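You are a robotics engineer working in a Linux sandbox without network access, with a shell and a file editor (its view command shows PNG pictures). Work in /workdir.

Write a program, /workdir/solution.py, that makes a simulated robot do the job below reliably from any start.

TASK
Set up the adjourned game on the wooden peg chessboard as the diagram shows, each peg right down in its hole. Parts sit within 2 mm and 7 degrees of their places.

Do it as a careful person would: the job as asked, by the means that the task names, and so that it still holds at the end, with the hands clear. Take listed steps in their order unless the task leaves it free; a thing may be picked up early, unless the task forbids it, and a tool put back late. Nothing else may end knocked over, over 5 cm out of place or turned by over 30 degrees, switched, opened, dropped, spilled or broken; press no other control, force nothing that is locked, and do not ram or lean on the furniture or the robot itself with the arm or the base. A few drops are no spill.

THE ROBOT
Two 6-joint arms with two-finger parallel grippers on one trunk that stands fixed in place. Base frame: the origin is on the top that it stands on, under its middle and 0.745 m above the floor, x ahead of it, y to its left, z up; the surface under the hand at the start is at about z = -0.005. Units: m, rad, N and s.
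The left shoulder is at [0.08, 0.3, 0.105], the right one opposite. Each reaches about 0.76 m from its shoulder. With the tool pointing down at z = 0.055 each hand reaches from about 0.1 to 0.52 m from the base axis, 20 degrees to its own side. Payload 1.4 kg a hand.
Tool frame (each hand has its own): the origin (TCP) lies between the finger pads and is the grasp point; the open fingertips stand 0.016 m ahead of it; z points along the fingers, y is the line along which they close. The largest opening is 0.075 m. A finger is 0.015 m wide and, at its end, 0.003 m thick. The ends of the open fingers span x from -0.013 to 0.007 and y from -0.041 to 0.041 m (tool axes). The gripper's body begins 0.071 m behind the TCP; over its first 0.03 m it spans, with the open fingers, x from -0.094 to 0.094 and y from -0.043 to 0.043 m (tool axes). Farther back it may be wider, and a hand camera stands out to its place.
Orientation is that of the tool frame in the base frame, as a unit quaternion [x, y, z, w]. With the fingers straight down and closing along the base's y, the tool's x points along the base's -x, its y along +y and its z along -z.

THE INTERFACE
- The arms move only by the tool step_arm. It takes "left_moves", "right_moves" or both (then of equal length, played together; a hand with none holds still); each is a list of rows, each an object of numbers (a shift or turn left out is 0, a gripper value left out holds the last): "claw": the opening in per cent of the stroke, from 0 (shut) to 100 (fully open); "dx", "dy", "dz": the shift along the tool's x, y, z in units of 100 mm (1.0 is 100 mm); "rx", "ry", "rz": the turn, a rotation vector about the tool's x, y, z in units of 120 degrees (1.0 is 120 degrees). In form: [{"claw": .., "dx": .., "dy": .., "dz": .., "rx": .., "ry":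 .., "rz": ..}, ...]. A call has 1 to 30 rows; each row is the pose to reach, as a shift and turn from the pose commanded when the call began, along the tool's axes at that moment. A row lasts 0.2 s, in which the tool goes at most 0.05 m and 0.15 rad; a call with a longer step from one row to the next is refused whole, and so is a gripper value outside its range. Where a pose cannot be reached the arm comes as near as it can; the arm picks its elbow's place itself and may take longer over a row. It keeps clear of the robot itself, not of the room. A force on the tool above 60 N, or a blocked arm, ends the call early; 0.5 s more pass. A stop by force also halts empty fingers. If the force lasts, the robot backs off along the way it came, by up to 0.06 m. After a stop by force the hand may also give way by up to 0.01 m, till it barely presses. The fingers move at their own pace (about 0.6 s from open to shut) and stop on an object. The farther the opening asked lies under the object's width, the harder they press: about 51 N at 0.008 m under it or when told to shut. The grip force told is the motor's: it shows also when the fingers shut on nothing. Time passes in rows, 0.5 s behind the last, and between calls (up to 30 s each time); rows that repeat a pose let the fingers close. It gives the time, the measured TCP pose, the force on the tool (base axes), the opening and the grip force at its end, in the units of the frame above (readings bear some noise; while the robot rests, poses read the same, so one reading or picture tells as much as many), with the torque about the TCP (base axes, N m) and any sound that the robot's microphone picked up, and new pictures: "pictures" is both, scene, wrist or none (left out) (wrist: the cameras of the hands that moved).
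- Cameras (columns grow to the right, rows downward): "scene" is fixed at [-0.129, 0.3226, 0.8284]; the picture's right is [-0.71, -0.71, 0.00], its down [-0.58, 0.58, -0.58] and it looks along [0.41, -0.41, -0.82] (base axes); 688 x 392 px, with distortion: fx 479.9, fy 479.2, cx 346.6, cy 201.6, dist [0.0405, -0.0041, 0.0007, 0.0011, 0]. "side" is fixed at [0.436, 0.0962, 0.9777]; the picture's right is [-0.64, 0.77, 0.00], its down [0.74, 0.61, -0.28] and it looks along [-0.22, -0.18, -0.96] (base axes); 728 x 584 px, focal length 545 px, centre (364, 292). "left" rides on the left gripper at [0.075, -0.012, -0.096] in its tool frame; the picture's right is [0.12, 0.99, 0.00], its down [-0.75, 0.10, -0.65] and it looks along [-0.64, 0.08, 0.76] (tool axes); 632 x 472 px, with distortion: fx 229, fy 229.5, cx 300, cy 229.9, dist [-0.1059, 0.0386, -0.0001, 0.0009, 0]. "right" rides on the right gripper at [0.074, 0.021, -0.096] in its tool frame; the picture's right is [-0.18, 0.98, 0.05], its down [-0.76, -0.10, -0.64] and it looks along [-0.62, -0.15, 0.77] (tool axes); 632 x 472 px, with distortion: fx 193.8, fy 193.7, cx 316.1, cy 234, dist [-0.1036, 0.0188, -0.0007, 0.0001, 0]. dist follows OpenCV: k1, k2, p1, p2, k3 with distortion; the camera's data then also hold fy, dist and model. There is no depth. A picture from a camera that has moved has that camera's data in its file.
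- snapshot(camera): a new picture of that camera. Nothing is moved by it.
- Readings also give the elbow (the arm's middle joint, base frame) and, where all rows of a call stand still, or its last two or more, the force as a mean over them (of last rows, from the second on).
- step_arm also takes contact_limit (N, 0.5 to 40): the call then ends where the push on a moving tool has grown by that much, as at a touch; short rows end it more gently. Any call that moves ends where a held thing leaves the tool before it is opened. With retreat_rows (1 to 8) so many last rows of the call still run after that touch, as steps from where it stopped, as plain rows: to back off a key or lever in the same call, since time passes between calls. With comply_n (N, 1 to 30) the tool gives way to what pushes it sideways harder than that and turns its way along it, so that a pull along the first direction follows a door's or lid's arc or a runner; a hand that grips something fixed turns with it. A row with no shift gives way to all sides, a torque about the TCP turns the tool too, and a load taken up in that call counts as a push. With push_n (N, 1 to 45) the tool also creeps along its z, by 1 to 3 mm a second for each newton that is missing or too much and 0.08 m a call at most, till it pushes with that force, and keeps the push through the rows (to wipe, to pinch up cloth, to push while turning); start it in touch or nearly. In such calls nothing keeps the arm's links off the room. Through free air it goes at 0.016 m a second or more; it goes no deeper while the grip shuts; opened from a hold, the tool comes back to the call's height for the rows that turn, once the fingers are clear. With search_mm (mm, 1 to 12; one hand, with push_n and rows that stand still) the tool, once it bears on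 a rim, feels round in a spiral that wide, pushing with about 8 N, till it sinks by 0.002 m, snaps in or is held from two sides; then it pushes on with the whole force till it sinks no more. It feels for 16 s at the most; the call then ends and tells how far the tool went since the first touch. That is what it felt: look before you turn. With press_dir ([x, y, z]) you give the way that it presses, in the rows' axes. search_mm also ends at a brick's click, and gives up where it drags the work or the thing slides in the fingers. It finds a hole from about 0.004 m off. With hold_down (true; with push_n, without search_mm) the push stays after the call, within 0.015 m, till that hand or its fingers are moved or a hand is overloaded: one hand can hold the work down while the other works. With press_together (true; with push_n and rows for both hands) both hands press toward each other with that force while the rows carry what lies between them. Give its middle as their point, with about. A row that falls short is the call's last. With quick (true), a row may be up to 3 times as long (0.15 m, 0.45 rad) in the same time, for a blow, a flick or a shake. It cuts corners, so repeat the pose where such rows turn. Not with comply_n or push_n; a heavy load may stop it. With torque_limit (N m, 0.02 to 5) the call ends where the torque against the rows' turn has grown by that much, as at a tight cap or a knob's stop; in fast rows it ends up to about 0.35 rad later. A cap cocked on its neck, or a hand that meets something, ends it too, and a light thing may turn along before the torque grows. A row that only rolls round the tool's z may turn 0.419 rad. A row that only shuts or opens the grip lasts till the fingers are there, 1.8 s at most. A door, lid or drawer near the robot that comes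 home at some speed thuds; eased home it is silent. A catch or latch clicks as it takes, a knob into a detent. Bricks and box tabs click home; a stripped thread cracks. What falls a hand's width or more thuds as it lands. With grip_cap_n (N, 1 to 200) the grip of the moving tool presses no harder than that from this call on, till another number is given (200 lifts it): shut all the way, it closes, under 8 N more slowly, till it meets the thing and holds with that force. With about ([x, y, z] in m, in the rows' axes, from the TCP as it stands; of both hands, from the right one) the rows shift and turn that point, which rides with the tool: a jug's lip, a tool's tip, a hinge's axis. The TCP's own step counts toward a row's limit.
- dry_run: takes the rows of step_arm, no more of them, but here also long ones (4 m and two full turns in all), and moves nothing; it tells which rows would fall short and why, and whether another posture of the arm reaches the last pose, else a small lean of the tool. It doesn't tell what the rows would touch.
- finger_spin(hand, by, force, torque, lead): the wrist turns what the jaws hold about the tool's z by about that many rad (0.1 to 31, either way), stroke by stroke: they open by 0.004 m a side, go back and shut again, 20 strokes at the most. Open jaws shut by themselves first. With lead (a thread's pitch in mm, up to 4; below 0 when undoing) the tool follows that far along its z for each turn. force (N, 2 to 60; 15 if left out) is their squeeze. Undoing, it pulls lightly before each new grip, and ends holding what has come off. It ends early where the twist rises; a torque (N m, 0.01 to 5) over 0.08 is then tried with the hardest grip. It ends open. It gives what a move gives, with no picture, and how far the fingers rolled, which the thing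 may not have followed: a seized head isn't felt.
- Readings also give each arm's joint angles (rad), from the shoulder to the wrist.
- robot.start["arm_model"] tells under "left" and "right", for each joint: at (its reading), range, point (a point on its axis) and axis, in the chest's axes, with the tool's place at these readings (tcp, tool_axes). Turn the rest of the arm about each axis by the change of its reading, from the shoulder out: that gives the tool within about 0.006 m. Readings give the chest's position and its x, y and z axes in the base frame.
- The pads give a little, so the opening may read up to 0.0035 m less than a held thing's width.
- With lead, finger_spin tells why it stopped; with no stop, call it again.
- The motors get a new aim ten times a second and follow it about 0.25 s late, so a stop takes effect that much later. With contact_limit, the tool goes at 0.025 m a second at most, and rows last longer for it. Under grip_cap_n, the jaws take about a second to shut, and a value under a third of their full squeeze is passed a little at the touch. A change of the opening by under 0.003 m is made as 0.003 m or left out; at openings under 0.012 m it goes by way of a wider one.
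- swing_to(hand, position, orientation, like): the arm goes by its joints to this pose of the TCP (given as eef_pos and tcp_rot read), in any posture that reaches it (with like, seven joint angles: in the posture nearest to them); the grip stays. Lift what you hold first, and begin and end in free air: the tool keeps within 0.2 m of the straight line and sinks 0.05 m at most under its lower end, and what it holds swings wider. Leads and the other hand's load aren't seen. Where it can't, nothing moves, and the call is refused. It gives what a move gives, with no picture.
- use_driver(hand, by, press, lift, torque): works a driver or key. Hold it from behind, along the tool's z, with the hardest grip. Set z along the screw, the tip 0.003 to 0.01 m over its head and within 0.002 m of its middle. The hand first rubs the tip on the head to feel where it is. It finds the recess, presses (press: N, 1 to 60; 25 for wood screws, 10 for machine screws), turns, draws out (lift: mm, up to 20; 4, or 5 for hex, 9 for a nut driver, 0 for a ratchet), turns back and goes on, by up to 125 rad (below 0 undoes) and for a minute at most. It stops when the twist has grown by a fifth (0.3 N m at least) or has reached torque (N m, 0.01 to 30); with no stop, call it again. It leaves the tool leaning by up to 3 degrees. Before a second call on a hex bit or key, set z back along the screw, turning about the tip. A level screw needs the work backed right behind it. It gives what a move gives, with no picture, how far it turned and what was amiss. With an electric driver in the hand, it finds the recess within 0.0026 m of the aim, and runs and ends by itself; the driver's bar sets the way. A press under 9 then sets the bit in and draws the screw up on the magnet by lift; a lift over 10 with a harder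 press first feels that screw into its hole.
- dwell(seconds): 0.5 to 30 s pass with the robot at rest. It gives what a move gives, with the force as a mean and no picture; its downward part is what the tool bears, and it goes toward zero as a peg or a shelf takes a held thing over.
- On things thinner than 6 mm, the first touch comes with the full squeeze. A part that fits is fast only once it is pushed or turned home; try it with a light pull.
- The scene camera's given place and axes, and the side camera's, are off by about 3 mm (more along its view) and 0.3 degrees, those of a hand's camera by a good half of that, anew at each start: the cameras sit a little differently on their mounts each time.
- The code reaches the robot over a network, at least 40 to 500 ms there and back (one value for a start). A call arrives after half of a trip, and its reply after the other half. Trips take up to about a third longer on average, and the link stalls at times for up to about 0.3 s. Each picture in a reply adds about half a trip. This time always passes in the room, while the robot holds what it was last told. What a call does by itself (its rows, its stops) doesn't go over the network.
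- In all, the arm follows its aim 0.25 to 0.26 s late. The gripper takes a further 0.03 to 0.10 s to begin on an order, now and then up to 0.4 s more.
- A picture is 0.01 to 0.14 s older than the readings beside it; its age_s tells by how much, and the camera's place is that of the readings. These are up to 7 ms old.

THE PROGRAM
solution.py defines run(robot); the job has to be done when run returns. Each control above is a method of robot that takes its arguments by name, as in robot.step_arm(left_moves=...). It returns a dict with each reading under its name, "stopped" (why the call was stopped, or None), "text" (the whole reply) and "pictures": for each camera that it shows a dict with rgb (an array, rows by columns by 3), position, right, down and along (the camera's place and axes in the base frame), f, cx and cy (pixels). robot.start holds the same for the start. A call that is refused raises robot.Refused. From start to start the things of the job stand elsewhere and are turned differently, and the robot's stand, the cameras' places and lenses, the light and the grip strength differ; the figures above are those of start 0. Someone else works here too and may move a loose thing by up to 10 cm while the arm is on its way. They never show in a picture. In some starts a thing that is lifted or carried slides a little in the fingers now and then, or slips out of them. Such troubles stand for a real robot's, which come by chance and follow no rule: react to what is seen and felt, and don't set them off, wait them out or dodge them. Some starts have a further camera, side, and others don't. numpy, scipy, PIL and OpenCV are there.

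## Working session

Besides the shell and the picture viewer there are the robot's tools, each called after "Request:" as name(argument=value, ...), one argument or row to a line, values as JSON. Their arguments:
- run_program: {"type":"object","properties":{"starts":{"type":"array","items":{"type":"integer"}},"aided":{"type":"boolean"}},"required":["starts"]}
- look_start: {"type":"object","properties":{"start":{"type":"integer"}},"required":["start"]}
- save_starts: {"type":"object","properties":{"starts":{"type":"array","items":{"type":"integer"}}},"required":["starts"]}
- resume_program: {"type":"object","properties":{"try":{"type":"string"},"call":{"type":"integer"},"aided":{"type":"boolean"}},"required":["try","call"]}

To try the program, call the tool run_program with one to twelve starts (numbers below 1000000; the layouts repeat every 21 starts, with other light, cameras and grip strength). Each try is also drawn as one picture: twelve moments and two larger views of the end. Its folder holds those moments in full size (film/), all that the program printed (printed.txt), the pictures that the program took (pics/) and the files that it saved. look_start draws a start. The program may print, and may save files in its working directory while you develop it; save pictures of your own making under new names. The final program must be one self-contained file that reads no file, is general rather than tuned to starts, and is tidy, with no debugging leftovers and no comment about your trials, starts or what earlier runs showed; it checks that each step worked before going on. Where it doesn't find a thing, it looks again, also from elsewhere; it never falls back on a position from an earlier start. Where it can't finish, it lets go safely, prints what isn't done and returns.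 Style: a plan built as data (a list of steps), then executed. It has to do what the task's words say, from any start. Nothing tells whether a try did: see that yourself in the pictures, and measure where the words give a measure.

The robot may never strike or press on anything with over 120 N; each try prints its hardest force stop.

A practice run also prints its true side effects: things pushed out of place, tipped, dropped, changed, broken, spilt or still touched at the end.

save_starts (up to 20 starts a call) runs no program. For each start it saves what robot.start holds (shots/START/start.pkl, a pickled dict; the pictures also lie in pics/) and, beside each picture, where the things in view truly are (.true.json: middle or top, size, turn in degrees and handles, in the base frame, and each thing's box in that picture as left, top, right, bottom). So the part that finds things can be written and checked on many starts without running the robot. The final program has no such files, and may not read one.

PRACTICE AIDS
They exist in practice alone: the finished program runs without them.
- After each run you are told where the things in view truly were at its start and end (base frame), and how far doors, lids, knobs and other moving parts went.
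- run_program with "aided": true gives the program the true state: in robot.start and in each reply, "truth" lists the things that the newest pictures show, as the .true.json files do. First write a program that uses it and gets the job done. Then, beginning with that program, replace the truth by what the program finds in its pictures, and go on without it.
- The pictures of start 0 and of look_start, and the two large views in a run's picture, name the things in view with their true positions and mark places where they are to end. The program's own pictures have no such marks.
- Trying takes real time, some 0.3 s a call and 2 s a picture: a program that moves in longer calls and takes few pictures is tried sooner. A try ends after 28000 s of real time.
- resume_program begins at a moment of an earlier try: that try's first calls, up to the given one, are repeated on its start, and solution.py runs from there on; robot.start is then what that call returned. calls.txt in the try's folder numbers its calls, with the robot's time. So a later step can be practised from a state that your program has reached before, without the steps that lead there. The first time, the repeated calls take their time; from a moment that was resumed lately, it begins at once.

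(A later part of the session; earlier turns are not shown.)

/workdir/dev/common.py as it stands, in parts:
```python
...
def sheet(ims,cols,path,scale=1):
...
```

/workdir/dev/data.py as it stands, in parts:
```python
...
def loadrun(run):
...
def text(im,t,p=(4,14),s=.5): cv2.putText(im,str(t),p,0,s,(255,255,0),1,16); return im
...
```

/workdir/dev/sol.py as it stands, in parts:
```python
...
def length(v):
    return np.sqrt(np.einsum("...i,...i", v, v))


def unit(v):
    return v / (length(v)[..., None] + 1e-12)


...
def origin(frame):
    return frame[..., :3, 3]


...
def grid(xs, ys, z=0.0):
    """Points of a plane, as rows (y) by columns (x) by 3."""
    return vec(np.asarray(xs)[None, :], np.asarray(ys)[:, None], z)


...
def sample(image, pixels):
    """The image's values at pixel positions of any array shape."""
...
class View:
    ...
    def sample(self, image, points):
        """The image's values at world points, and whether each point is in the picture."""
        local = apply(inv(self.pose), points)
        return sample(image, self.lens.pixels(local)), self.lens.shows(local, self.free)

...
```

```bash
cd /workdir && cat src/30_view.py src/50_scene.py
```

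```text
# ---------------------------------------------------------------- pictures

class Lens:
    """A hand camera's optics."""

    def __init__(self, picture):
        self.focal = np.array([picture["f"], picture.get("fy", picture["f"])], float)
        self.centre = np.array([picture["cx"], picture["cy"]], float)
        self.distortion = np.array(picture.get("dist", np.zeros(5)), float)
        self.shape = np.shape(picture["rgb"])[:2]
        self.matrix = np.array([[self.focal[0], 0, self.centre[0]],
                                [0, self.focal[1], self.centre[1]], [0, 0, 1]])
        self.widest = 3.0       # the largest slope of a ray for which the distortion model holds
        slopes = np.linspace(0, self.widest, 100)
        growing = np.diff(self.pixels(vec(slopes, 0, 1))[:, 0]) > 0.2 * slopes[1] * self.focal[0]
        self.widest = slopes[np.argmin(np.append(growing, False))]

    def pixels(self, points):
        depth = np.maximum(points[..., 2], length(points[..., :2]) / self.widest + 1e-9)
        x, y = points[..., 0] / depth, points[..., 1] / depth
        k1, k2, p1, p2, k3 = self.distortion
        r2 = x * x + y * y
        gain = 1 + r2 * (k1 + r2 * (k2 + r2 * k3)) + 2 * (p1 * y + p2 * x)
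        return np.stack([x * gain + p2 * r2, y * gain + p1 * r2], -1) * self.focal + self.centre

    def rays(self, pixels):
        """Points at depth 1 that show at these pixels."""
        flat = cv2.undistortPointsIter(np.asarray(pixels, float).reshape(-1, 1, 2), self.matrix,
                                       self.distortion, None, None, (3, 40, 1e-4))[:, 0]
        return vec(flat[:, 0], flat[:, 1], 1)

    def shows(self, points, free):
        """Whether points of the camera's frame fall on the free part of the picture."""
        ahead = length(points[..., :2]) < self.widest * points[..., 2]
        return ahead & (sample(free, self.pixels(points)) > 0.99)


def sample(image, pixels):
    """The image's values at pixel positions of any array shape."""
    flat = np.asarray(pixels, np.float32).reshape(-1, 2)
    padded = np.pad(flat, ((0, 256 - len(flat) % 256), (0, 0))).reshape(-1, 256, 2)
    values = cv2.remap(image, padded, None, cv2.INTER_LINEAR)
    channels = image.shape[2:]
    return values.reshape(-1, *channels)[:len(flat)].reshape(pixels.shape[:-1] + channels)


def blur(image, sigma):
    return cv2.GaussianBlur(np.asarray(image, np.float32), (0, 0), sigma)


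def fill_hull(image, pixels, value=1):
    corners = np.round(np.clip(pixels, -5000, 5000) * 16).astype(np.int32)
    cv2.fillConvexPoly(image, cv2.convexHull(corners), value, shift=4)


class View:
    """A picture from a hand camera together with the arm's posture."""

    def __init__(self, arm, picture):
        self.arm, self.lens = arm, arm.lens
        self.rgb = np.asarray(picture["rgb"], np.uint8)
        self.q = inverse(inv(arm.stand) @ camera_pose(picture) @ inv(arm.given_mount))
        self.lead, self.opening = arm.aim - self.q, arm.opening
        self.board_in_camera = None
        self.refresh()

    def refresh(self):
        """Takes over the arm's latest calibration."""
        self.tool = self.arm.tool_at(self.q, self.lead)
        self.pose = self.tool @ self.arm.mount
        self.free = self.arm.free_picture(self.opening)

    def sample(self, image, points):
        """The image's values at world points, and whether each point is in the picture."""
        local = apply(inv(self.pose), points)
        return sample(image, self.lens.pixels(local)), self.lens.shows(local, self.free)

    def shows(self, points):
        return self.lens.shows(apply(inv(self.pose), points), self.free)

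    def grey(self):
        return self.rgb[..., :2].mean(-1, dtype=np.float32)


def camera_pose(picture):
    axes = np.array([picture["right"], picture["down"], picture["along"]]).T
    return pose(Rotation.from_matrix(axes).as_matrix(), picture["position"])


# ---------------------------------------------------------------- checker patterns

def best_checker(view, planes, square, reach):
    """The best place for an 8 by 8 pattern that lies square in one of the planes."""
    step = square / 5
    span = np.arange(-reach // step, reach // step + 1) * step
    wave = np.sin(np.pi * np.arange(-20, 21) / 5).astype(np.float32)
    flat = np.full(41, 0.35, np.float32)
    image, best = np.log(blur(view.grey(), 0.8) + 10), (-np.inf, None)
    for plane in planes:
        values, seen = view.sample(image, apply(plane, grid(span, span)))
        contrast = values - blur(values * seen, 3.5) / (blur(seen, 3.5) + 1e-6)
        score = -cv2.sepFilter2D(np.tanh(contrast / 0.08) * seen, -1, wave, wave) \
            - cv2.sepFilter2D(seen.astype(np.float32), -1, flat, flat)
        row, column = np.unravel_index(score.argmax(), score.shape)
        if score[row, column] > best[0]:
            best = score[row, column], plane @ shift(span[column], span[row])
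    return best[1]


def peak_offset(before, middle, after):
    return (after - before) / (2 * (2 * middle - before - after) + 1e-9)


def fit_corners(view, frame, square, least=12):
    """Refines a pattern's pose on its inner corners; None if too few of them are found."""
    step, half = square / 36, 9
    edge = np.tanh(np.arange(-half, half + 1) / 1.5).astype(np.float32)
    corners = grid(np.arange(-3, 4), np.arange(-3, 4)).reshape(-1, 3)
    local, image = inv(view.pose) @ frame, view.grey()
    for reach, threshold in ((14, 0.75), (6, 0.8), (3, 0.88)):
        span = np.arange(-half - reach, half + reach + 1) * step
        visible = corners[view.lens.shows(apply(local, corners * square), view.free)]
        places, found = [], []
        for corner in visible:
            patch = sample(image, view.lens.pixels(apply(local, corner * square + grid(span, span))))
            sign = 1 if corner.sum() % 2 else -1
            match = cv2.matchTemplate(patch, sign * np.outer(edge, edge), cv2.TM_CCOEFF_NORMED)
            y, x = np.unravel_index(match.argmax(), match.shape)
            if match[y, x] > threshold and 0 < min(x, y) and max(x, y) < 2 * reach:
                offset = vec(x + peak_offset(*match[y, x - 1:x + 2]) - reach,
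                             y + peak_offset(*match[y - 1:y + 2, x]) - reach, 0)
                places.append(corner * square)
                found.append(corner * square + offset * step)
        if len(places) < (least if reach == 3 else 6):
            return None
        pixels = view.lens.pixels(apply(local, found))
        fit = least_squares(
            lambda six: (view.lens.pixels(apply(local @ nudge(six), places)) - pixels).ravel(),
            np.zeros(6), loss="soft_l1", f_scale=0.3, x_scale=[1, 1, 1, 0.1, 0.1, 0.1], max_nfev=30)
        local = local @ nudge(fit.x)
    spread = np.linalg.eigvalsh(np.cov(np.array(places)[:, :2].T))[0] ** 0.5
    return view.pose @ local if np.median(abs(fit.fun)) < 0.3 and spread > 0.6 * square else None


def find_checker(view, planes, square):
    """Pose of an 8 by 8 pattern (x along the ranks, a1 dark) near one of the planes, or None."""
    frame = fit_corners(view, best_checker(view, planes, square, 0.45), square)
    if frame is None:
        return None
    frame = best_checker(view, [frame, frame @ turn(Z, np.pi / 2)], square, 0.3)
    return fit_corners(view, frame, square, least=20)


def levelled_board(frame):
    return shift(*origin(frame)[:2], BOARD_SIZE[2]) @ turn(Z, heading(frame[:3, 0]))


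def board_shift(before, after):
    """How far the squares of the board lie apart between two poses, at most."""
    corners = grid([-0.1, 0.1], [-0.1, 0.1])
    return length(apply(before, corners) - apply(after, corners)).max()


# ---------------------------------------------------------------- what is in the way

SAFE_HEIGHT = 0.07      # loose things on the table are lower than this
POLE = [Rod(-0.03 * Z, 0.01 * Z, 0.06), Rod(0 * Z, Z, 0.028)]
ARM_STANDS = [solid for base in ARM_BASE.values() for solid in (
    Box(shift(0.058, base[1], 0.02), (0.09, 0.22, 0.04)), Rod(base + 0.03 * Z, base + 0.1 * Z, 0.048))]


def leaning_plane(foot_x, foot_y=0.0, yaw=0.0):
    """Frame of a card's face that leans away from the robot, its origin on the table."""
    return shift(foot_x, foot_y) @ turn(Z, yaw - np.pi / 2) @ turn(X, CARD_LEAN)


class Scene:
    """What is known of the table."""

    def __init__(self):
        self.board = None
        self.card = None
        self.racks = []
        self.pieces = []
        self.arms = []
        self.anchored = False

    def anchor(self):
        """Fits the board's place and both arms' calibration together."""
        arms = [arm for arm in self.arms if arm.sightings]
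        misfits = [arm.misfit() for arm in arms]

        def split(values):
            return shift(*values[:2]) @ turn(Z, values[2]), values[3:].reshape(len(arms), -1)

        def errors(values):
            world_shift, terms = split(values)
            return np.concatenate([f(row, world_shift) for f, row in zip(misfits, terms)])

        start = np.concatenate([np.zeros(3)] + [arm.terms for arm in arms])
        world_shift, terms = split(least_squares(errors, start, x_scale="jac", max_nfev=20).x)
        self.board = world_shift @ self.board
        for arm, row in zip(arms, terms):
            arm.terms = row
            arm.sightings = [(*sighting[:3], self.board) for sighting in arm.sightings]

    def hole(self, square, board=None):
        """Where the peg's tip is when a piece sits right down on a (file, rank) square."""
        file, rank = square
        return apply(self.board if board is None else board,
                     vec((file - 3.5) * SQUARE, (rank - 3.5) * SQUARE, -PEG))

    def move_board(self, board):
        """Takes a new pose for the board; the pieces on it go along."""
        for piece in self.pieces:
            if (abs(apply(inv(self.board), piece.middle)[:2]) < BOARD_SIZE[:2] / 2).all():
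                piece.frame = board @ inv(self.board) @ piece.frame
        self.board = board

    def blocks(self):
        return self.racks + ([] if self.board is None else [Box(self.board, BOARD_SIZE)])

    def surroundings(self, known_free):
        """The robot's own stand, the card, and bounds for what lies beyond the work area.

        The bounds give way to the points in known_free, where pieces were seen to stand.
        """
        x, y, _ = np.transpose([[0.42, -0.39, 0], [0.42, 0.45, 0], *known_free])
        if self.board is not None:
            x = np.append(x, self.board[0, 3] + 0.11)
            y = np.append(y, self.board[1, 3] + np.array([-0.38, 0.38]))
        solids = POLE + ARM_STANDS + [
            Box(leaning_plane(x.max() + 0.015), (4, 4, 1)),
            Box(shift(0, y.min() - 0.04) @ turn(X, -np.pi / 2), (4, 4, 1)),
            Box(shift(0, y.max() + 0.04) @ turn(X, np.pi / 2), (4, 4, 1))]
        if self.card is not None:
            solids.append(Box(self.card @ shift(0.058, -0.01, 0.002), (0.43, 0.33, 0.05)))
        return solids

    def clearance(self, arm, q, opening, held=None, floor=None, ignore=None, known_free=()):
        """Least gap, up to 3 cm, that the arm and what it holds have in each posture."""
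        q = np.atleast_2d(q)
        centres, radii = arm.hand_spheres(opening, held)
        hand = apply(arm.tool_at(q), centres)
        joints = arm.joints_at(q)
        shoulder, elbow, wrist = (joints[:, k, None] for k in range(3))
        gap = (Rod(shoulder, elbow, 0.038).distance(hand) - radii).min(1)
        links = np.concatenate([elbow + (wrist - elbow) * t for t in np.linspace(0, 1, 6)], 1)
        points = np.concatenate([hand, links], 1)
        radii = np.append(radii, np.full(6, 0.04))
        if floor is not None:
            gap = np.minimum(gap, (points[..., 2] - radii).min(1) - floor)
        gap = np.minimum(gap, 0.03)
        solids = self.surroundings(known_free) + self.blocks()
        solids += [piece for piece in self.pieces if piece is not ignore]
        solids += [rod for other in self.arms if other is not arm for rod in other.rods()]
        cells = np.append(np.floor(centres / 0.04) @ [1, 32, 1024], 0.5 + np.arange(6) // 2)
        for cell in np.unique(cells):
            group, radius = points[:, cells == cell], radii[cells == cell]
            middle = group.mean(1)
            bound = (length(group[0] - middle[0]) + radius).max()
            for solid in solids:
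                near = solid.distance(middle) - bound < gap
                if near.any():
                    gap[near] = np.minimum(gap[near], (solid.distance(group[near]) - radius).min(1))
        return gap
```

```bash
cd /workdir && cat src/60_arm.py src/70_survey.py
```

```text
# ---------------------------------------------------------------- an arm

# Expected size of each calibration term: joint offsets, backlash, base pose, camera mount.
TERM_SPREAD = np.repeat([0.05, 0.003, 0.02, 0.005, 0.004, 0.003], [6, 6, 3, 3, 3, 3])
REST = np.array([0.0, -0.3, 1.75, 1.5, 0.0, 0.0])
FINGER_LEVELS = np.array([16, 12, 8, 3, -3, -10, -18, -27, -36, -45, -55]) * MM


class Arm:
    """Moves one arm in the world frame and keeps its calibration up to date."""

    def __init__(self, robot, hand, scene):
        self.robot, self.hand, self.scene = robot, hand, scene
        self.stand = pose(position=ARM_BASE[hand])
        self.terms = np.zeros(len(TERM_SPREAD))
        self.sightings = []
        self.held = None        # a Piece whose frame is given in the tool's frame
        self.random = np.random.default_rng(0)
        self.take_readings(robot.start)
        self.hold_here()
        picture = robot.snapshot(camera=hand)["pictures"][hand]
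        self.lens = Lens(picture)
        self.given_mount = inv(self.stand @ forward(self.q)[0]) @ camera_pose(picture)

    # Where the arm is.

    def tool_at(self, q, lead=0.0, terms=None):
        terms = self.terms if terms is None else terms
        slack = terms[6:12] * np.tanh(lead / 0.003)
        return self.stand @ nudge(terms[12:18]) @ forward(q + terms[:6] + slack)[0]

    def joints_at(self, q):
        return apply(self.stand @ nudge(self.terms[12:18]), forward(q + self.terms[:6])[1])

    def solve(self, tool):
        return inverse(inv(self.stand @ nudge(self.terms[12:18])) @ tool) - self.terms[:6]

    def solve_leaning(self, tool):
        """Like solve, but lets the fingers lean outward as far as the wrist needs."""
        across = np.cross(unit((origin(tool) - origin(self.stand)) * [1, 1, 0]), Z)
        leans = turn(across, np.arange(0, 50, 2) * DEG)[:, :3, :3]
        q = self.solve(pose(leans @ tool[:3, :3], origin(tool)))
        return q[np.argmax(np.minimum(joint_margin(q), 0.02))]

    @property
    def tool(self):
        return self.tool_at(self.q, self.aim - self.q)

    @property
    def mount(self):
        return self.given_mount @ nudge(self.terms[18:])

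    def hand_spheres(self, opening, held):
        finger = finger_points(opening, FINGER_LEVELS, 0.004)
        groups = [(finger, np.zeros(len(finger))), (finger * [1, -1, 1], np.zeros(len(finger))),
                  (HAND_BODY[:, :3], HAND_BODY[:, 3]), (apply(self.mount, [-0.01 * Z]), [0.024])]
        if held is not None:
            groups.append(held.spheres())
        return tuple(np.concatenate(column) for column in zip(*groups))

    def rods(self):
        """The arm as an obstacle to the other one."""
        shoulder, elbow, pitch, wrist = self.joints_at(self.q)
        body, tips, camera = apply(self.tool, [(-0.044, 0, -0.07), (-0.015, 0, -0.01),
                                               origin(self.mount)])
        return [Rod(shoulder, elbow, 0.045), Rod(elbow, pitch, 0.045), Rod(pitch, wrist, 0.055),
                Rod(wrist, body, 0.065), Rod(body, tips, 0.035), Rod(body, camera, 0.03)]

    def free_picture(self, opening):
        """1 where the gripper leaves the picture free, else 0."""
        covered = np.zeros(self.lens.shape, np.uint8)
        parts = [finger_points(opening, np.linspace(*span, 4), 0.02) * [1, side, 1]
                 for span in zip(FINGER[:, 0], FINGER[1:, 0]) for side in (1, -1)]
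        parts += [vec(*combinations([-0.094, 0.009], [-0.05, 0, 0.05], [-0.055, -0.09])),
                  vec(*combinations([-0.044, -0.014], [-0.032, 0.032], [-0.09, -0.16]))]
        for part in parts:
            fill_hull(covered, self.lens.pixels(apply(inv(self.mount), part)))
        covered[[0, -1], :] = covered[:, [0, -1]] = 1
        return 1 - cv2.dilate(covered, np.ones((3, 3), np.uint8))

    def misfit(self):
        """A function of the terms and a shift of the world that rates all board sightings."""
        q, lead, seen, known = (np.array(column) for column in zip(*self.sightings))
        under_tool = apply(inv(known), origin(self.tool_at(q))[:, None])[:, 0]
        probe = shift(*np.clip(under_tool[:, :2], -0.08, 0.08).T)
        seen, known = seen @ probe, known @ probe
        spread = 0.004 * length(origin(seen))[:, None]

        def errors(terms, world_shift=np.eye(4)):
            error = inv(world_shift @ known) @ self.tool_at(q, lead, terms) @ self.given_mount \
                @ nudge(terms[18:]) @ seen
            error = np.hstack([origin(error) / spread, rotation_vector(error) / 0.003])
            return np.append(error / (1 + length(error)[:, None] ** 2 / 25) ** 0.35,
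                             terms / TERM_SPREAD)

        return errors

    def look(self):
        """Takes a picture; where the board shows, it updates the calibration or the board's pose."""
        view = View(self, self.robot.snapshot(camera=self.hand)["pictures"][self.hand])
        known, board = self.scene.board, None
        settled = self.scene.anchored and len(self.sightings) >= 4
        if settled:
            board = fit_corners(view, known, SQUARE)
            if board is not None:
                board = best_checker(view, [board], SQUARE, 0.25)
        if board is None or board_shift(known, board) > 0.006:
            yaw, height = combinations(np.arange(0, 90, 4) * DEG, [0.022] if settled else [0.005, 0.03])
            middle = (0.33, 0.0) if known is None else origin(known)[:2]
            board = find_checker(view, shift(*middle, height) @ turn(Z, yaw), SQUARE)
        if board is None or board[2, 2] < np.cos(12 * DEG):
            return view
        if known is not None and board[:3, 0] @ known[:3, 0] < 0:
            board = board @ turn(Z, np.pi)
        view.board_in_camera = inv(view.pose) @ board
        slack = 0.002 + 0.02 * length(origin(view.board_in_camera))
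        if known is None or settled and board_shift(known, levelled_board(board)) > slack:
            self.scene.move_board(levelled_board(board))
        self.sightings.append((view.q, view.lead, view.board_in_camera, self.scene.board))
        if self.scene.anchored:
            self.terms = least_squares(self.misfit(), self.terms, x_scale=TERM_SPREAD, max_nfev=8).x
        else:
            self.scene.anchor()
        view.refresh()
        return view

    # Motion.

    def take_readings(self, reply):
        rotation = Rotation.from_quat(reply[f"{self.hand}_tcp_rot"]).as_matrix()
        self.q = inverse(inv(self.stand) @ pose(rotation, reply[f"{self.hand}_eef_pos"]))
        self.opening = reply[f"{self.hand}_grip_width"]
        self.motor_angles = reply[f"{self.hand}_joint angles"]

    def hold_here(self):
        """Commands the pose that is read, so that rows have a known pose to start from."""
        self.aim = np.clip(self.q, JOINT_MIN, JOINT_MAX)
        tool = self.stand @ forward(self.aim)[0]
        self.take_readings(self.robot.swing_to(
            hand=self.hand, position=origin(tool).tolist(), like=list(self.motor_angles),
            orientation=Rotation.from_matrix(tool[:3, :3]).as_quat().tolist()))

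    def play(self, postures, opening=None, **options):
        """Goes through the postures, one row each."""
        postures = np.clip(postures, JOINT_MIN, JOINT_MAX)
        for batch in np.array_split(postures, -(-len(postures) // 30)):
            steps = inv(forward(self.aim)[0]) @ forward(batch)[0]
            values = np.hstack([origin(steps) / 0.1, rotation_vector(steps) / (120 * DEG)])
            rows = [dict(zip(("dx", "dy", "dz", "rx", "ry", "rz"), row)) for row in values.tolist()]
            if opening is not None:
                rows[0]["claw"] = float(100 * opening / STROKE)
            reply = self.robot.step_arm(**{f"{self.hand}_moves": rows}, **options)
            self.take_readings(reply)
            self.aim = batch[-1]
            if reply["stopped"]:
                self.aim = self.q
                raise Failed(reply["stopped"])

    def set_opening(self, opening, **options):
        self.play([self.aim] * 2, opening, **options)

    def between(self, *postures):
        """Rows along straight lines in joint space."""
        rows = []
        for start, end in zip(postures, postures[1:]):
            tools = forward(np.linspace(start, end, 9))[0]
            steps = inv(tools[:-1]) @ tools[1:]
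            count = max(8 * length(origin(steps)).max() / 0.025, abs(end - start).max() / 0.12,
                        8 * length(rotation_vector(steps)).max() / 0.13)
            rows.extend(np.linspace(start, end, int(count) + 2)[1:])
        return np.array(rows)

    def travel(self, goal, opening=None):
        """Goes to a posture through free air, by a detour where the straight way is blocked."""
        start = self.aim
        ends = [tip for tip in origin(self.tool_at(np.array([start, goal]))) if tip[2] < 0.17]

        def gaps(postures):
            return self.scene.clearance(self, postures, max(self.opening, opening or 0), self.held,
                                        SAFE_HEIGHT - 0.01, known_free=ends)

        needed = min(0.012, gaps([start, goal]).min() - 0.002)
        blend = self.random.uniform(0, 1, (400, 6))
        detours = start + blend * (goal - start) + self.random.normal(0, 0.3, blend.shape)
        detours = np.vstack([np.clip(detours, JOINT_MIN + 0.03, JOINT_MAX - 0.03), REST])
        detours = detours[np.argsort(length(detours - start) + length(detours - goal))]

        def routes():
            yield []
            free = detours[gaps(detours) > 0.025]
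            yield from ([detour] for detour in free[:40])
            yield from ([a, REST, b] for a, b in zip(free[:20], free[::-1]))

        for route in routes():
            rows = self.between(start, *route, goal)
            if gaps(rows).min() >= needed:
                self.play(rows, opening)
                if (abs(self.aim - self.q) > 3 * DEAD_BAND + 0.02).any():
                    self.hold_here()
                    raise Failed(f"the {self.hand} arm did not get where it was sent")
                return
        raise Failed(f"no free way for the {self.hand} arm")


# ---------------------------------------------------------------- choosing viewpoints

def viewing_postures(arm, count=1500):
    """Random postures in free air from which the camera looks down or ahead."""
    q = arm.random.uniform([-1.7, -0.3, 0.8, 0.2, -1.0, -2.0], [1.7, 0.9, 2.2, 1.5, 1.0, 2.0],
                           (12 * count, 6))
    tool = arm.tool_at(q)
    x, y, z = origin(tool).T
    q = q[(x > 0.08) & (z > 0.1) & (z < 0.34) & (tool[:, 2, 2] < -0.3)][:2 * count]
    margin = 0.012 if len(arm.sightings) > 2 else 0.029
    return q[arm.scene.clearance(arm, q, STROKE, floor=SAFE_HEIGHT) > margin][:count]


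def choose_views(arms, points, normal, distance, count, enough=0.0):
    """Postures that together show the points from about this distance and from several sides.

    Fewer than count are chosen once a further view would add less than enough per point.
    """
    points = np.reshape(points, (-1, 3))
    owners, postures, quality, directions = [], [], [], []
    for arm in arms:
        q = viewing_postures(arm)
        camera = arm.tool_at(q) @ arm.mount
        free = cv2.erode(arm.free_picture(STROKE), np.ones((25, 25), np.uint8))
        sight = origin(camera)[:, None] - points
        facing = np.clip((unit(sight) @ normal - 0.4) / 0.3, 0, 1)
        nearness = np.minimum(distance * np.sqrt(arm.lens.focal[0] / 230) / length(sight), 1) ** 3
        owners += [arm] * len(q)
        postures.extend(q)
        quality.extend(arm.lens.shows(apply(inv(camera), points), free) * facing * nearness)
        directions.extend(unit(sight).astype(np.float32))
    quality, directions = np.array(quality), np.array(directions)
    gain, chosen = quality.copy(), []
    for _ in range(count):
        best = gain.sum(1).argmax()
        if gain[best].mean() <= enough:
            break
        chosen.append((owners[best], postures[best]))
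        alike = np.clip(1 - length(directions - directions[best]) / 0.6, 0, 1)
        gain *= 1 - quality[best] ** 0.5 * (0.45 + 0.55 * alike)
    return sorted(chosen, key=lambda choice: (choice[0].hand, choice[1][5]))
```

```bash
cd /workdir && cat src/90_job.py dev/data.py dev/devlog.py dev/ed.py dev/common.py
```

```text
# ---------------------------------------------------------------- the job

class Job:
    def __init__(self, robot):
        self.scene = Scene()
        self.arms = self.scene.arms = [Arm(robot, hand, self.scene) for hand in HANDS]
        self.views = []
        self.position = {}

    def park(self, but=None):
        for arm in sorted(self.arms, key=lambda arm: abs(arm.tool[1, 3])):
            if arm is not but and abs(arm.aim - REST).max() > 0.01:
                arm.travel(REST)

    def look(self, arm):
        self.views.append(arm.look())
        return self.views[-1]

    def survey(self, points, distance, count, normal=Z, arms=None, enough=0.0):
        """Takes pictures of the points from several sides."""
        views = []
        for arm, q in choose_views(arms or self.arms, points, normal, distance, count, enough):
            try:
                self.park(but=arm)
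                arm.travel(q, STROKE)
                views.append(self.look(arm))
            except Failed as reason:
                print(f"Leaving out a viewpoint: {reason}")
        return views

    def find_board(self):
        """Finds the board, calibrates both arms on it and reads which side is White's."""
        scene = self.scene
        for count in (2, 4, 8):
            if scene.board is None:
                self.survey(grid(np.arange(0.2, 0.46, 0.04), np.arange(-0.45, 0.4, 0.04)), 0.3, count)
        if scene.board is None:
            raise Failed("the board was not found")
        span = np.linspace(-0.11, 0.11, 7)
        for arm, _ in itertools.product(self.arms, range(3)):
            if len(arm.sightings) < 5:
                self.survey(apply(scene.board, grid(span, span)), 0.2, 7 - len(arm.sightings),
                            arms=[arm])
        match = label_match([(view, view.pose @ view.board_in_camera) for view in self.views
                             if view.board_in_camera is not None])
        if abs(match) < 0.1:
            raise Failed("the board's labels could not be read")
        scene.anchored = True
        half_turn = turn(Z, np.pi * (match < 0))
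        scene.board = scene.board @ half_turn
        for view in self.views:
            view.refresh()
            if view.board_in_camera is not None:
                view.board_in_camera = view.board_in_camera @ half_turn

    def read_card(self):
        """Finds the card behind the board and reads the position from its diagram."""
        scene, sightings, views = self.scene, [], list(self.views)
        foot, yaw = combinations(np.arange(0.42, 0.65, 0.02), np.arange(-20, 21, 5) * DEG)
        planes = leaning_plane(foot, scene.board[1, 3], yaw)
        for attempt in range(5):
            found = [(view, find_checker(view, planes, CARD_SQUARE)) for view in views]
            sightings += [(view, card) for view, card in found
                          if card is not None and abs(card[2, 1] - np.sin(CARD_LEAN)) < 0.08]
            if sightings:
                places = np.array([origin(card) for _, card in sightings])
                apart = length(places[:, None] - places)
                central = apart.sum(1).argmin()
                scene.card = sightings[central][1]
                agreeing = list(itertools.compress(sightings, apart[central] < 0.02))
                self.position = read_diagram(agreeing) if attempt else None
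                if self.position:
                    return
                card, span = scene.card, np.linspace(-4, 4, 7) * CARD_SQUARE
            else:
                card = leaning_plane(0.5, scene.board[1, 3]) @ shift(y=0.16)
                span = np.linspace(-0.3, 0.3, 9)
            views = self.survey(apply(card, grid(span, span)), 0.22, 3 + attempt, card[:3, 2])
        raise Failed("the diagram could not be read")

    def work_area(self, step):
        """Points of the table on which pieces may be."""
        points = grid(np.arange(0.04, 0.58, step), self.scene.board[1, 3] + np.arange(-0.41, 0.39, step))
        return points[apply(inv(self.scene.card), points) @ [0, 0, 1] > -0.07]

    def find_pieces(self):
        points = self.work_area(0.03)
        self.survey(points[Box(self.scene.board, BOARD_SIZE).distance(points) > 1e-6], 0.25, 18, enough=0.02)
        for view in self.views:
            view.refresh()


def run(robot):
    job = Job(robot)
    job.park()
    for step in (job.find_board, job.read_card, job.find_pieces):
        n = len(job.views)
        step()
        for v in job.views[n:]: v.tag = dict(find_board='board', read_card='card', find_pieces='table')[step.__name__]
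        print(''.join(v.arm.hand[0].upper() if v.board_in_camera is not None else v.arm.hand[0] for v in job.views[n:]))
    print(' '.join(sorted(c[0]+k[:2]+'abcdefgh'[f]+str(r+1) for (f,r),(c,k) in job.position.items()))=='cbib3 ckig1 ckne5 cpaa4 cpaf2 cpah3 cqud3 croe1 rbic5 rkih8 rknf6 rpaa6 rpag7 rpah5 rquc7 rrof8', round(heading(job.scene.board[:3, 0]) / DEG))
"loads a logged run as View objects of the current code"
import pickle,copy,numpy as np,cv2,glob,time
from common import sheet,crop,truth
import sol as S
from sol import *
np.set_printoptions(precision=1,suppress=True,linewidth=200)
class _R:
    def __init__(s,L): s.start=L['start']; s.c=iter(L['calls'])
    def __getattr__(s,n): return lambda **k: next(s.c)[2]
def loadrun(run):
    L=pickle.load(open(f'/workdir/runs/{run}/log.pkl','rb')); sc=Scene(); r=_R(L); sc.board=L['board']; sc.card=L['card']
    sc.arms=[Arm(r,h,sc) for h in HANDS]; A=dict(zip(HANDS,sc.arms)); V=[]
    for a in sc.arms: a.terms=L['terms'][a.hand]
    for m in L['views']:
        a=A[m['hand']]; a.aim=m['q']+m['lead']; a.q=m['q']; a.opening=m['opening']
        v=View(a,L['calls'][m['call']-1][2]['pictures'][a.hand]); v.tag=m['tag']; v.n=m['n']; v.call=m['call']; v.board_in_camera=m['board_in_camera']; v.then=m['pose']; V.append(v)
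    for a in sc.arms: a.q=a.aim=REST
    sc.log=L
    return sc,V
def text(im,t,p=(4,14),s=.5): cv2.putText(im,str(t),p,0,s,(255,255,0),1,16); return im
def recal(sc,V,n=99):
    "redo all looks with the current code"
    sc.board=None; sc.anchored=False; L=sc.log
    for a in sc.arms: a.terms=a.terms*0; a.sightings=[]
    out=[]
    for v in V[:n]:
        a=v.arm; a.aim=v.q+v.lead; a.opening=v.opening
        class R: snapshot=staticmethod(lambda camera:L['calls'][v.call-1][2])
        a.robot=R; sc.anchored=v.tag not in('search','board'); w=a.look(); w.tag,w.n,w.call=v.tag,v.n,v.call; out.append(w)
    for w in out: w.refresh()
    for a in sc.arms: a.q=a.aim=REST
    return out


# ==== dev logging (not part of the final program)
import pickle as _pickle, time as _time, traceback as _tb, sys as _sys
_LOG = dict(calls=[], views=[], events=[])
class _Rec:
    def __init__(s, r): s._r = r; s.start = r.start; s.Refused = r.Refused
    def __getattr__(s, n):
        def f(**k):
            try: r = getattr(s._r, n)(**k)
            except s.Refused as e: _LOG['calls'].append((n, k, str(e))); print('REFUSED', n, str(e)[:200]); raise
            _LOG['calls'].append((n, k, r))
            t = r['text'].split('time_s')[0].strip()
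            if n != 'snapshot' and t: print('  [robot]', t[:200])
            return r
        return f
_init = View.__init__
def _vinit(s, *a):
    _init(s, *a); s.n = len(_LOG['views']); s.call = len(_LOG['calls']); s.tag = _sys._getframe(2).f_code.co_name; s.held = s.arm.held; _LOG['views'].append(s)
View.__init__ = _vinit
_print = print
def print(*a, **k): _print('c%d v%d' % (len(_LOG['calls']), len(_LOG['views']) - 1), *a, **k)
np.set_printoptions(precision=1, suppress=True, linewidth=200)
exec(open('/workdir/dev/hooks.py').read())
_run = run
def run(robot):
    t = _time.time(); c = _time.process_time()
    try: _run(_Rec(robot))
    finally:
        if not getattr(robot, 'replay', False) is True:
            V = [dict(n=v.n, call=v.call, tag=v.tag, hand=v.arm.hand, pose=v.pose, tool=v.tool, q=v.q, lead=v.lead, opening=v.opening, board_in_camera=v.board_in_camera) for v in _LOG['views']]
            sc = _LOG['views'][0].arm.scene if V else None
            _pickle.dump(dict(start=robot.start, calls=_LOG['calls'], views=V, events=_LOG['events'], board=sc and sc.board, card=sc and sc.card, terms=sc and {a.hand: a.terms for a in sc.arms}), open('log.pkl', 'wb'))
        print('real %.0f cpu %.0f' % (_time.time() - t, _time.process_time() - c))
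import glob
def sub(a,b,n=1):
    hits=[f for f in glob.glob('/workdir/src/*.py') if a in open(f).read()]
    assert len(hits)==1,(len(hits),a[:80])
    s=open(hits[0]).read(); assert s.count(a)==n,(s.count(a),a[:80]); open(hits[0],'w').write(s.replace(a,b))
def span(a,z,b):
    "replace from a up to (not including) z; z None = to the end of the file"
    hits=[f for f in glob.glob('/workdir/src/*.py') if a in open(f).read()]
    assert len(hits)==1,(len(hits),a[:80])
    s=open(hits[0]).read(); assert s.count(a)==1,a; i=s.index(a); j=len(s) if z is None else s.index(z,i+1); open(hits[0],'w').write(s[:i]+b+s[j:])
import pickle, json, glob, numpy as np, cv2
def load(s): return pickle.load(open(f'/workdir/shots/{s}/start.pkl','rb'))
def truth(s):
    out=[]
    for f in sorted(glob.glob(f'/workdir/shots/{s}/pics/*.true.json')):
        for t in json.load(open(f))['things']:
            if not any(o['name']==t['name'] and o.get('centre')==t.get('centre') for o in out): out.append(t)
    return out
def sheet(ims,cols,path,scale=1):
    h=max(i.shape[0] for i in ims); w=max(i.shape[1] for i in ims)
    rows=(len(ims)+cols-1)//cols
    S=np.zeros((rows*h,cols*w,3),np.uint8)
    for k,i in enumerate(ims):
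        if i.ndim==2: i=np.dstack([i]*3)
        S[k//cols*h:k//cols*h+i.shape[0],k%cols*w:k%cols*w+i.shape[1]]=i
    if scale!=1: S=cv2.resize(S,None,fx=scale,fy=scale,interpolation=cv2.INTER_AREA if scale<1 else cv2.INTER_CUBIC)
    cv2.imwrite(path,S[...,::-1])
def snaps(run,cam=None):
    L=pickle.load(open(f'/workdir/runs/{run}/log.pkl','rb'))
    return L[0][2],[(k['camera'],r['pictures'][k['camera']],r['last']) for n,k,r,*_ in L if n=='snapshot' and cam in(None,k['camera'])]
def crop(rgb,c,r,k,gamma=1):
    M=np.float32([[k,0,-(c[0]-r)*k],[0,k,-(c[1]-r)*k]])
    im=cv2.warpAffine(rgb,M,(int(2*r*k),int(2*r*k)),flags=cv2.INTER_CUBIC)
    return (255*(im/255.)**gamma).astype('u1')
def plane(v,T,xr,yr,k,step=10,gamma=.6):
    "picture on the plane z=0 of T; x right, y up; mm grid"
    X,Y=np.meshgrid(np.arange(xr[0],xr[1],1/k),np.arange(yr[1],yr[0],-1/k))
    P=np.dstack([X,Y,X*0])/1000@T[:3,:3].T+T[:3,3]; uv=v.project(P).astype('f4')
    im=(255*(cv2.remap(v.rgb,uv[...,0],uv[...,1],cv2.INTER_CUBIC)/255.)**gamma).astype('u1')
    for x in range(-(-xr[0]//step)*step,xr[1],step):
        cv2.putText(im,str(x),(int((x-xr[0])*k)-8,10),0,.33,(255,255,0),1,16)
        for y in range(-(-yr[0]//step)*step,yr[1],step):
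            cv2.drawMarker(im,(int((x-xr[0])*k),int((yr[1]-y)*k)),(0,255,255),0,3)
    for y in range(-(-yr[0]//step)*step,yr[1],step): cv2.putText(im,str(y),(0,int((yr[1]-y)*k)+3),0,.33,(255,255,0),1,16)
    return im
```

```bash
cd /workdir/dev && cat > a.py <<'E'
from data import *
import sys
ims=[]
for run in sys.argv[1:]:
    sc,V=loadrun(run); y0=sc.board[1,3]
    G=grid(np.arange(0,0.62,.001),y0+np.arange(-.43,.43,.001),0.007).transpose(1,0,2)[::-1,::-1]
    L=[]
    for v in V:
        c,s=v.sample(v.rgb,G); d=origin(v.pose)-G; s&=(length(d)<.45)&(unit(d)[...,2]>.45)
        c=c.astype('f4'); c[~s]=np.nan; L.append(c)
    ims.append(text(np.nan_to_num(np.nanmedian(L,0)).astype('u1').copy(),run))
sheet(ims,2,'../v/a.png')
E
python a.py 015_start0 015_start2 015_start7 015_start17 2>/dev/null; cat > b.py <<'E'
from data import *
import sys
sc,V=loadrun(sys.argv[1]); T=[v for v in V if v.tag=='table']
sheet([text(v.rgb.copy(),v.n) for v in T[::2]][:9],3,'../v/b.png')
E
python b.py 015_start2
```

```text
(no output)
```

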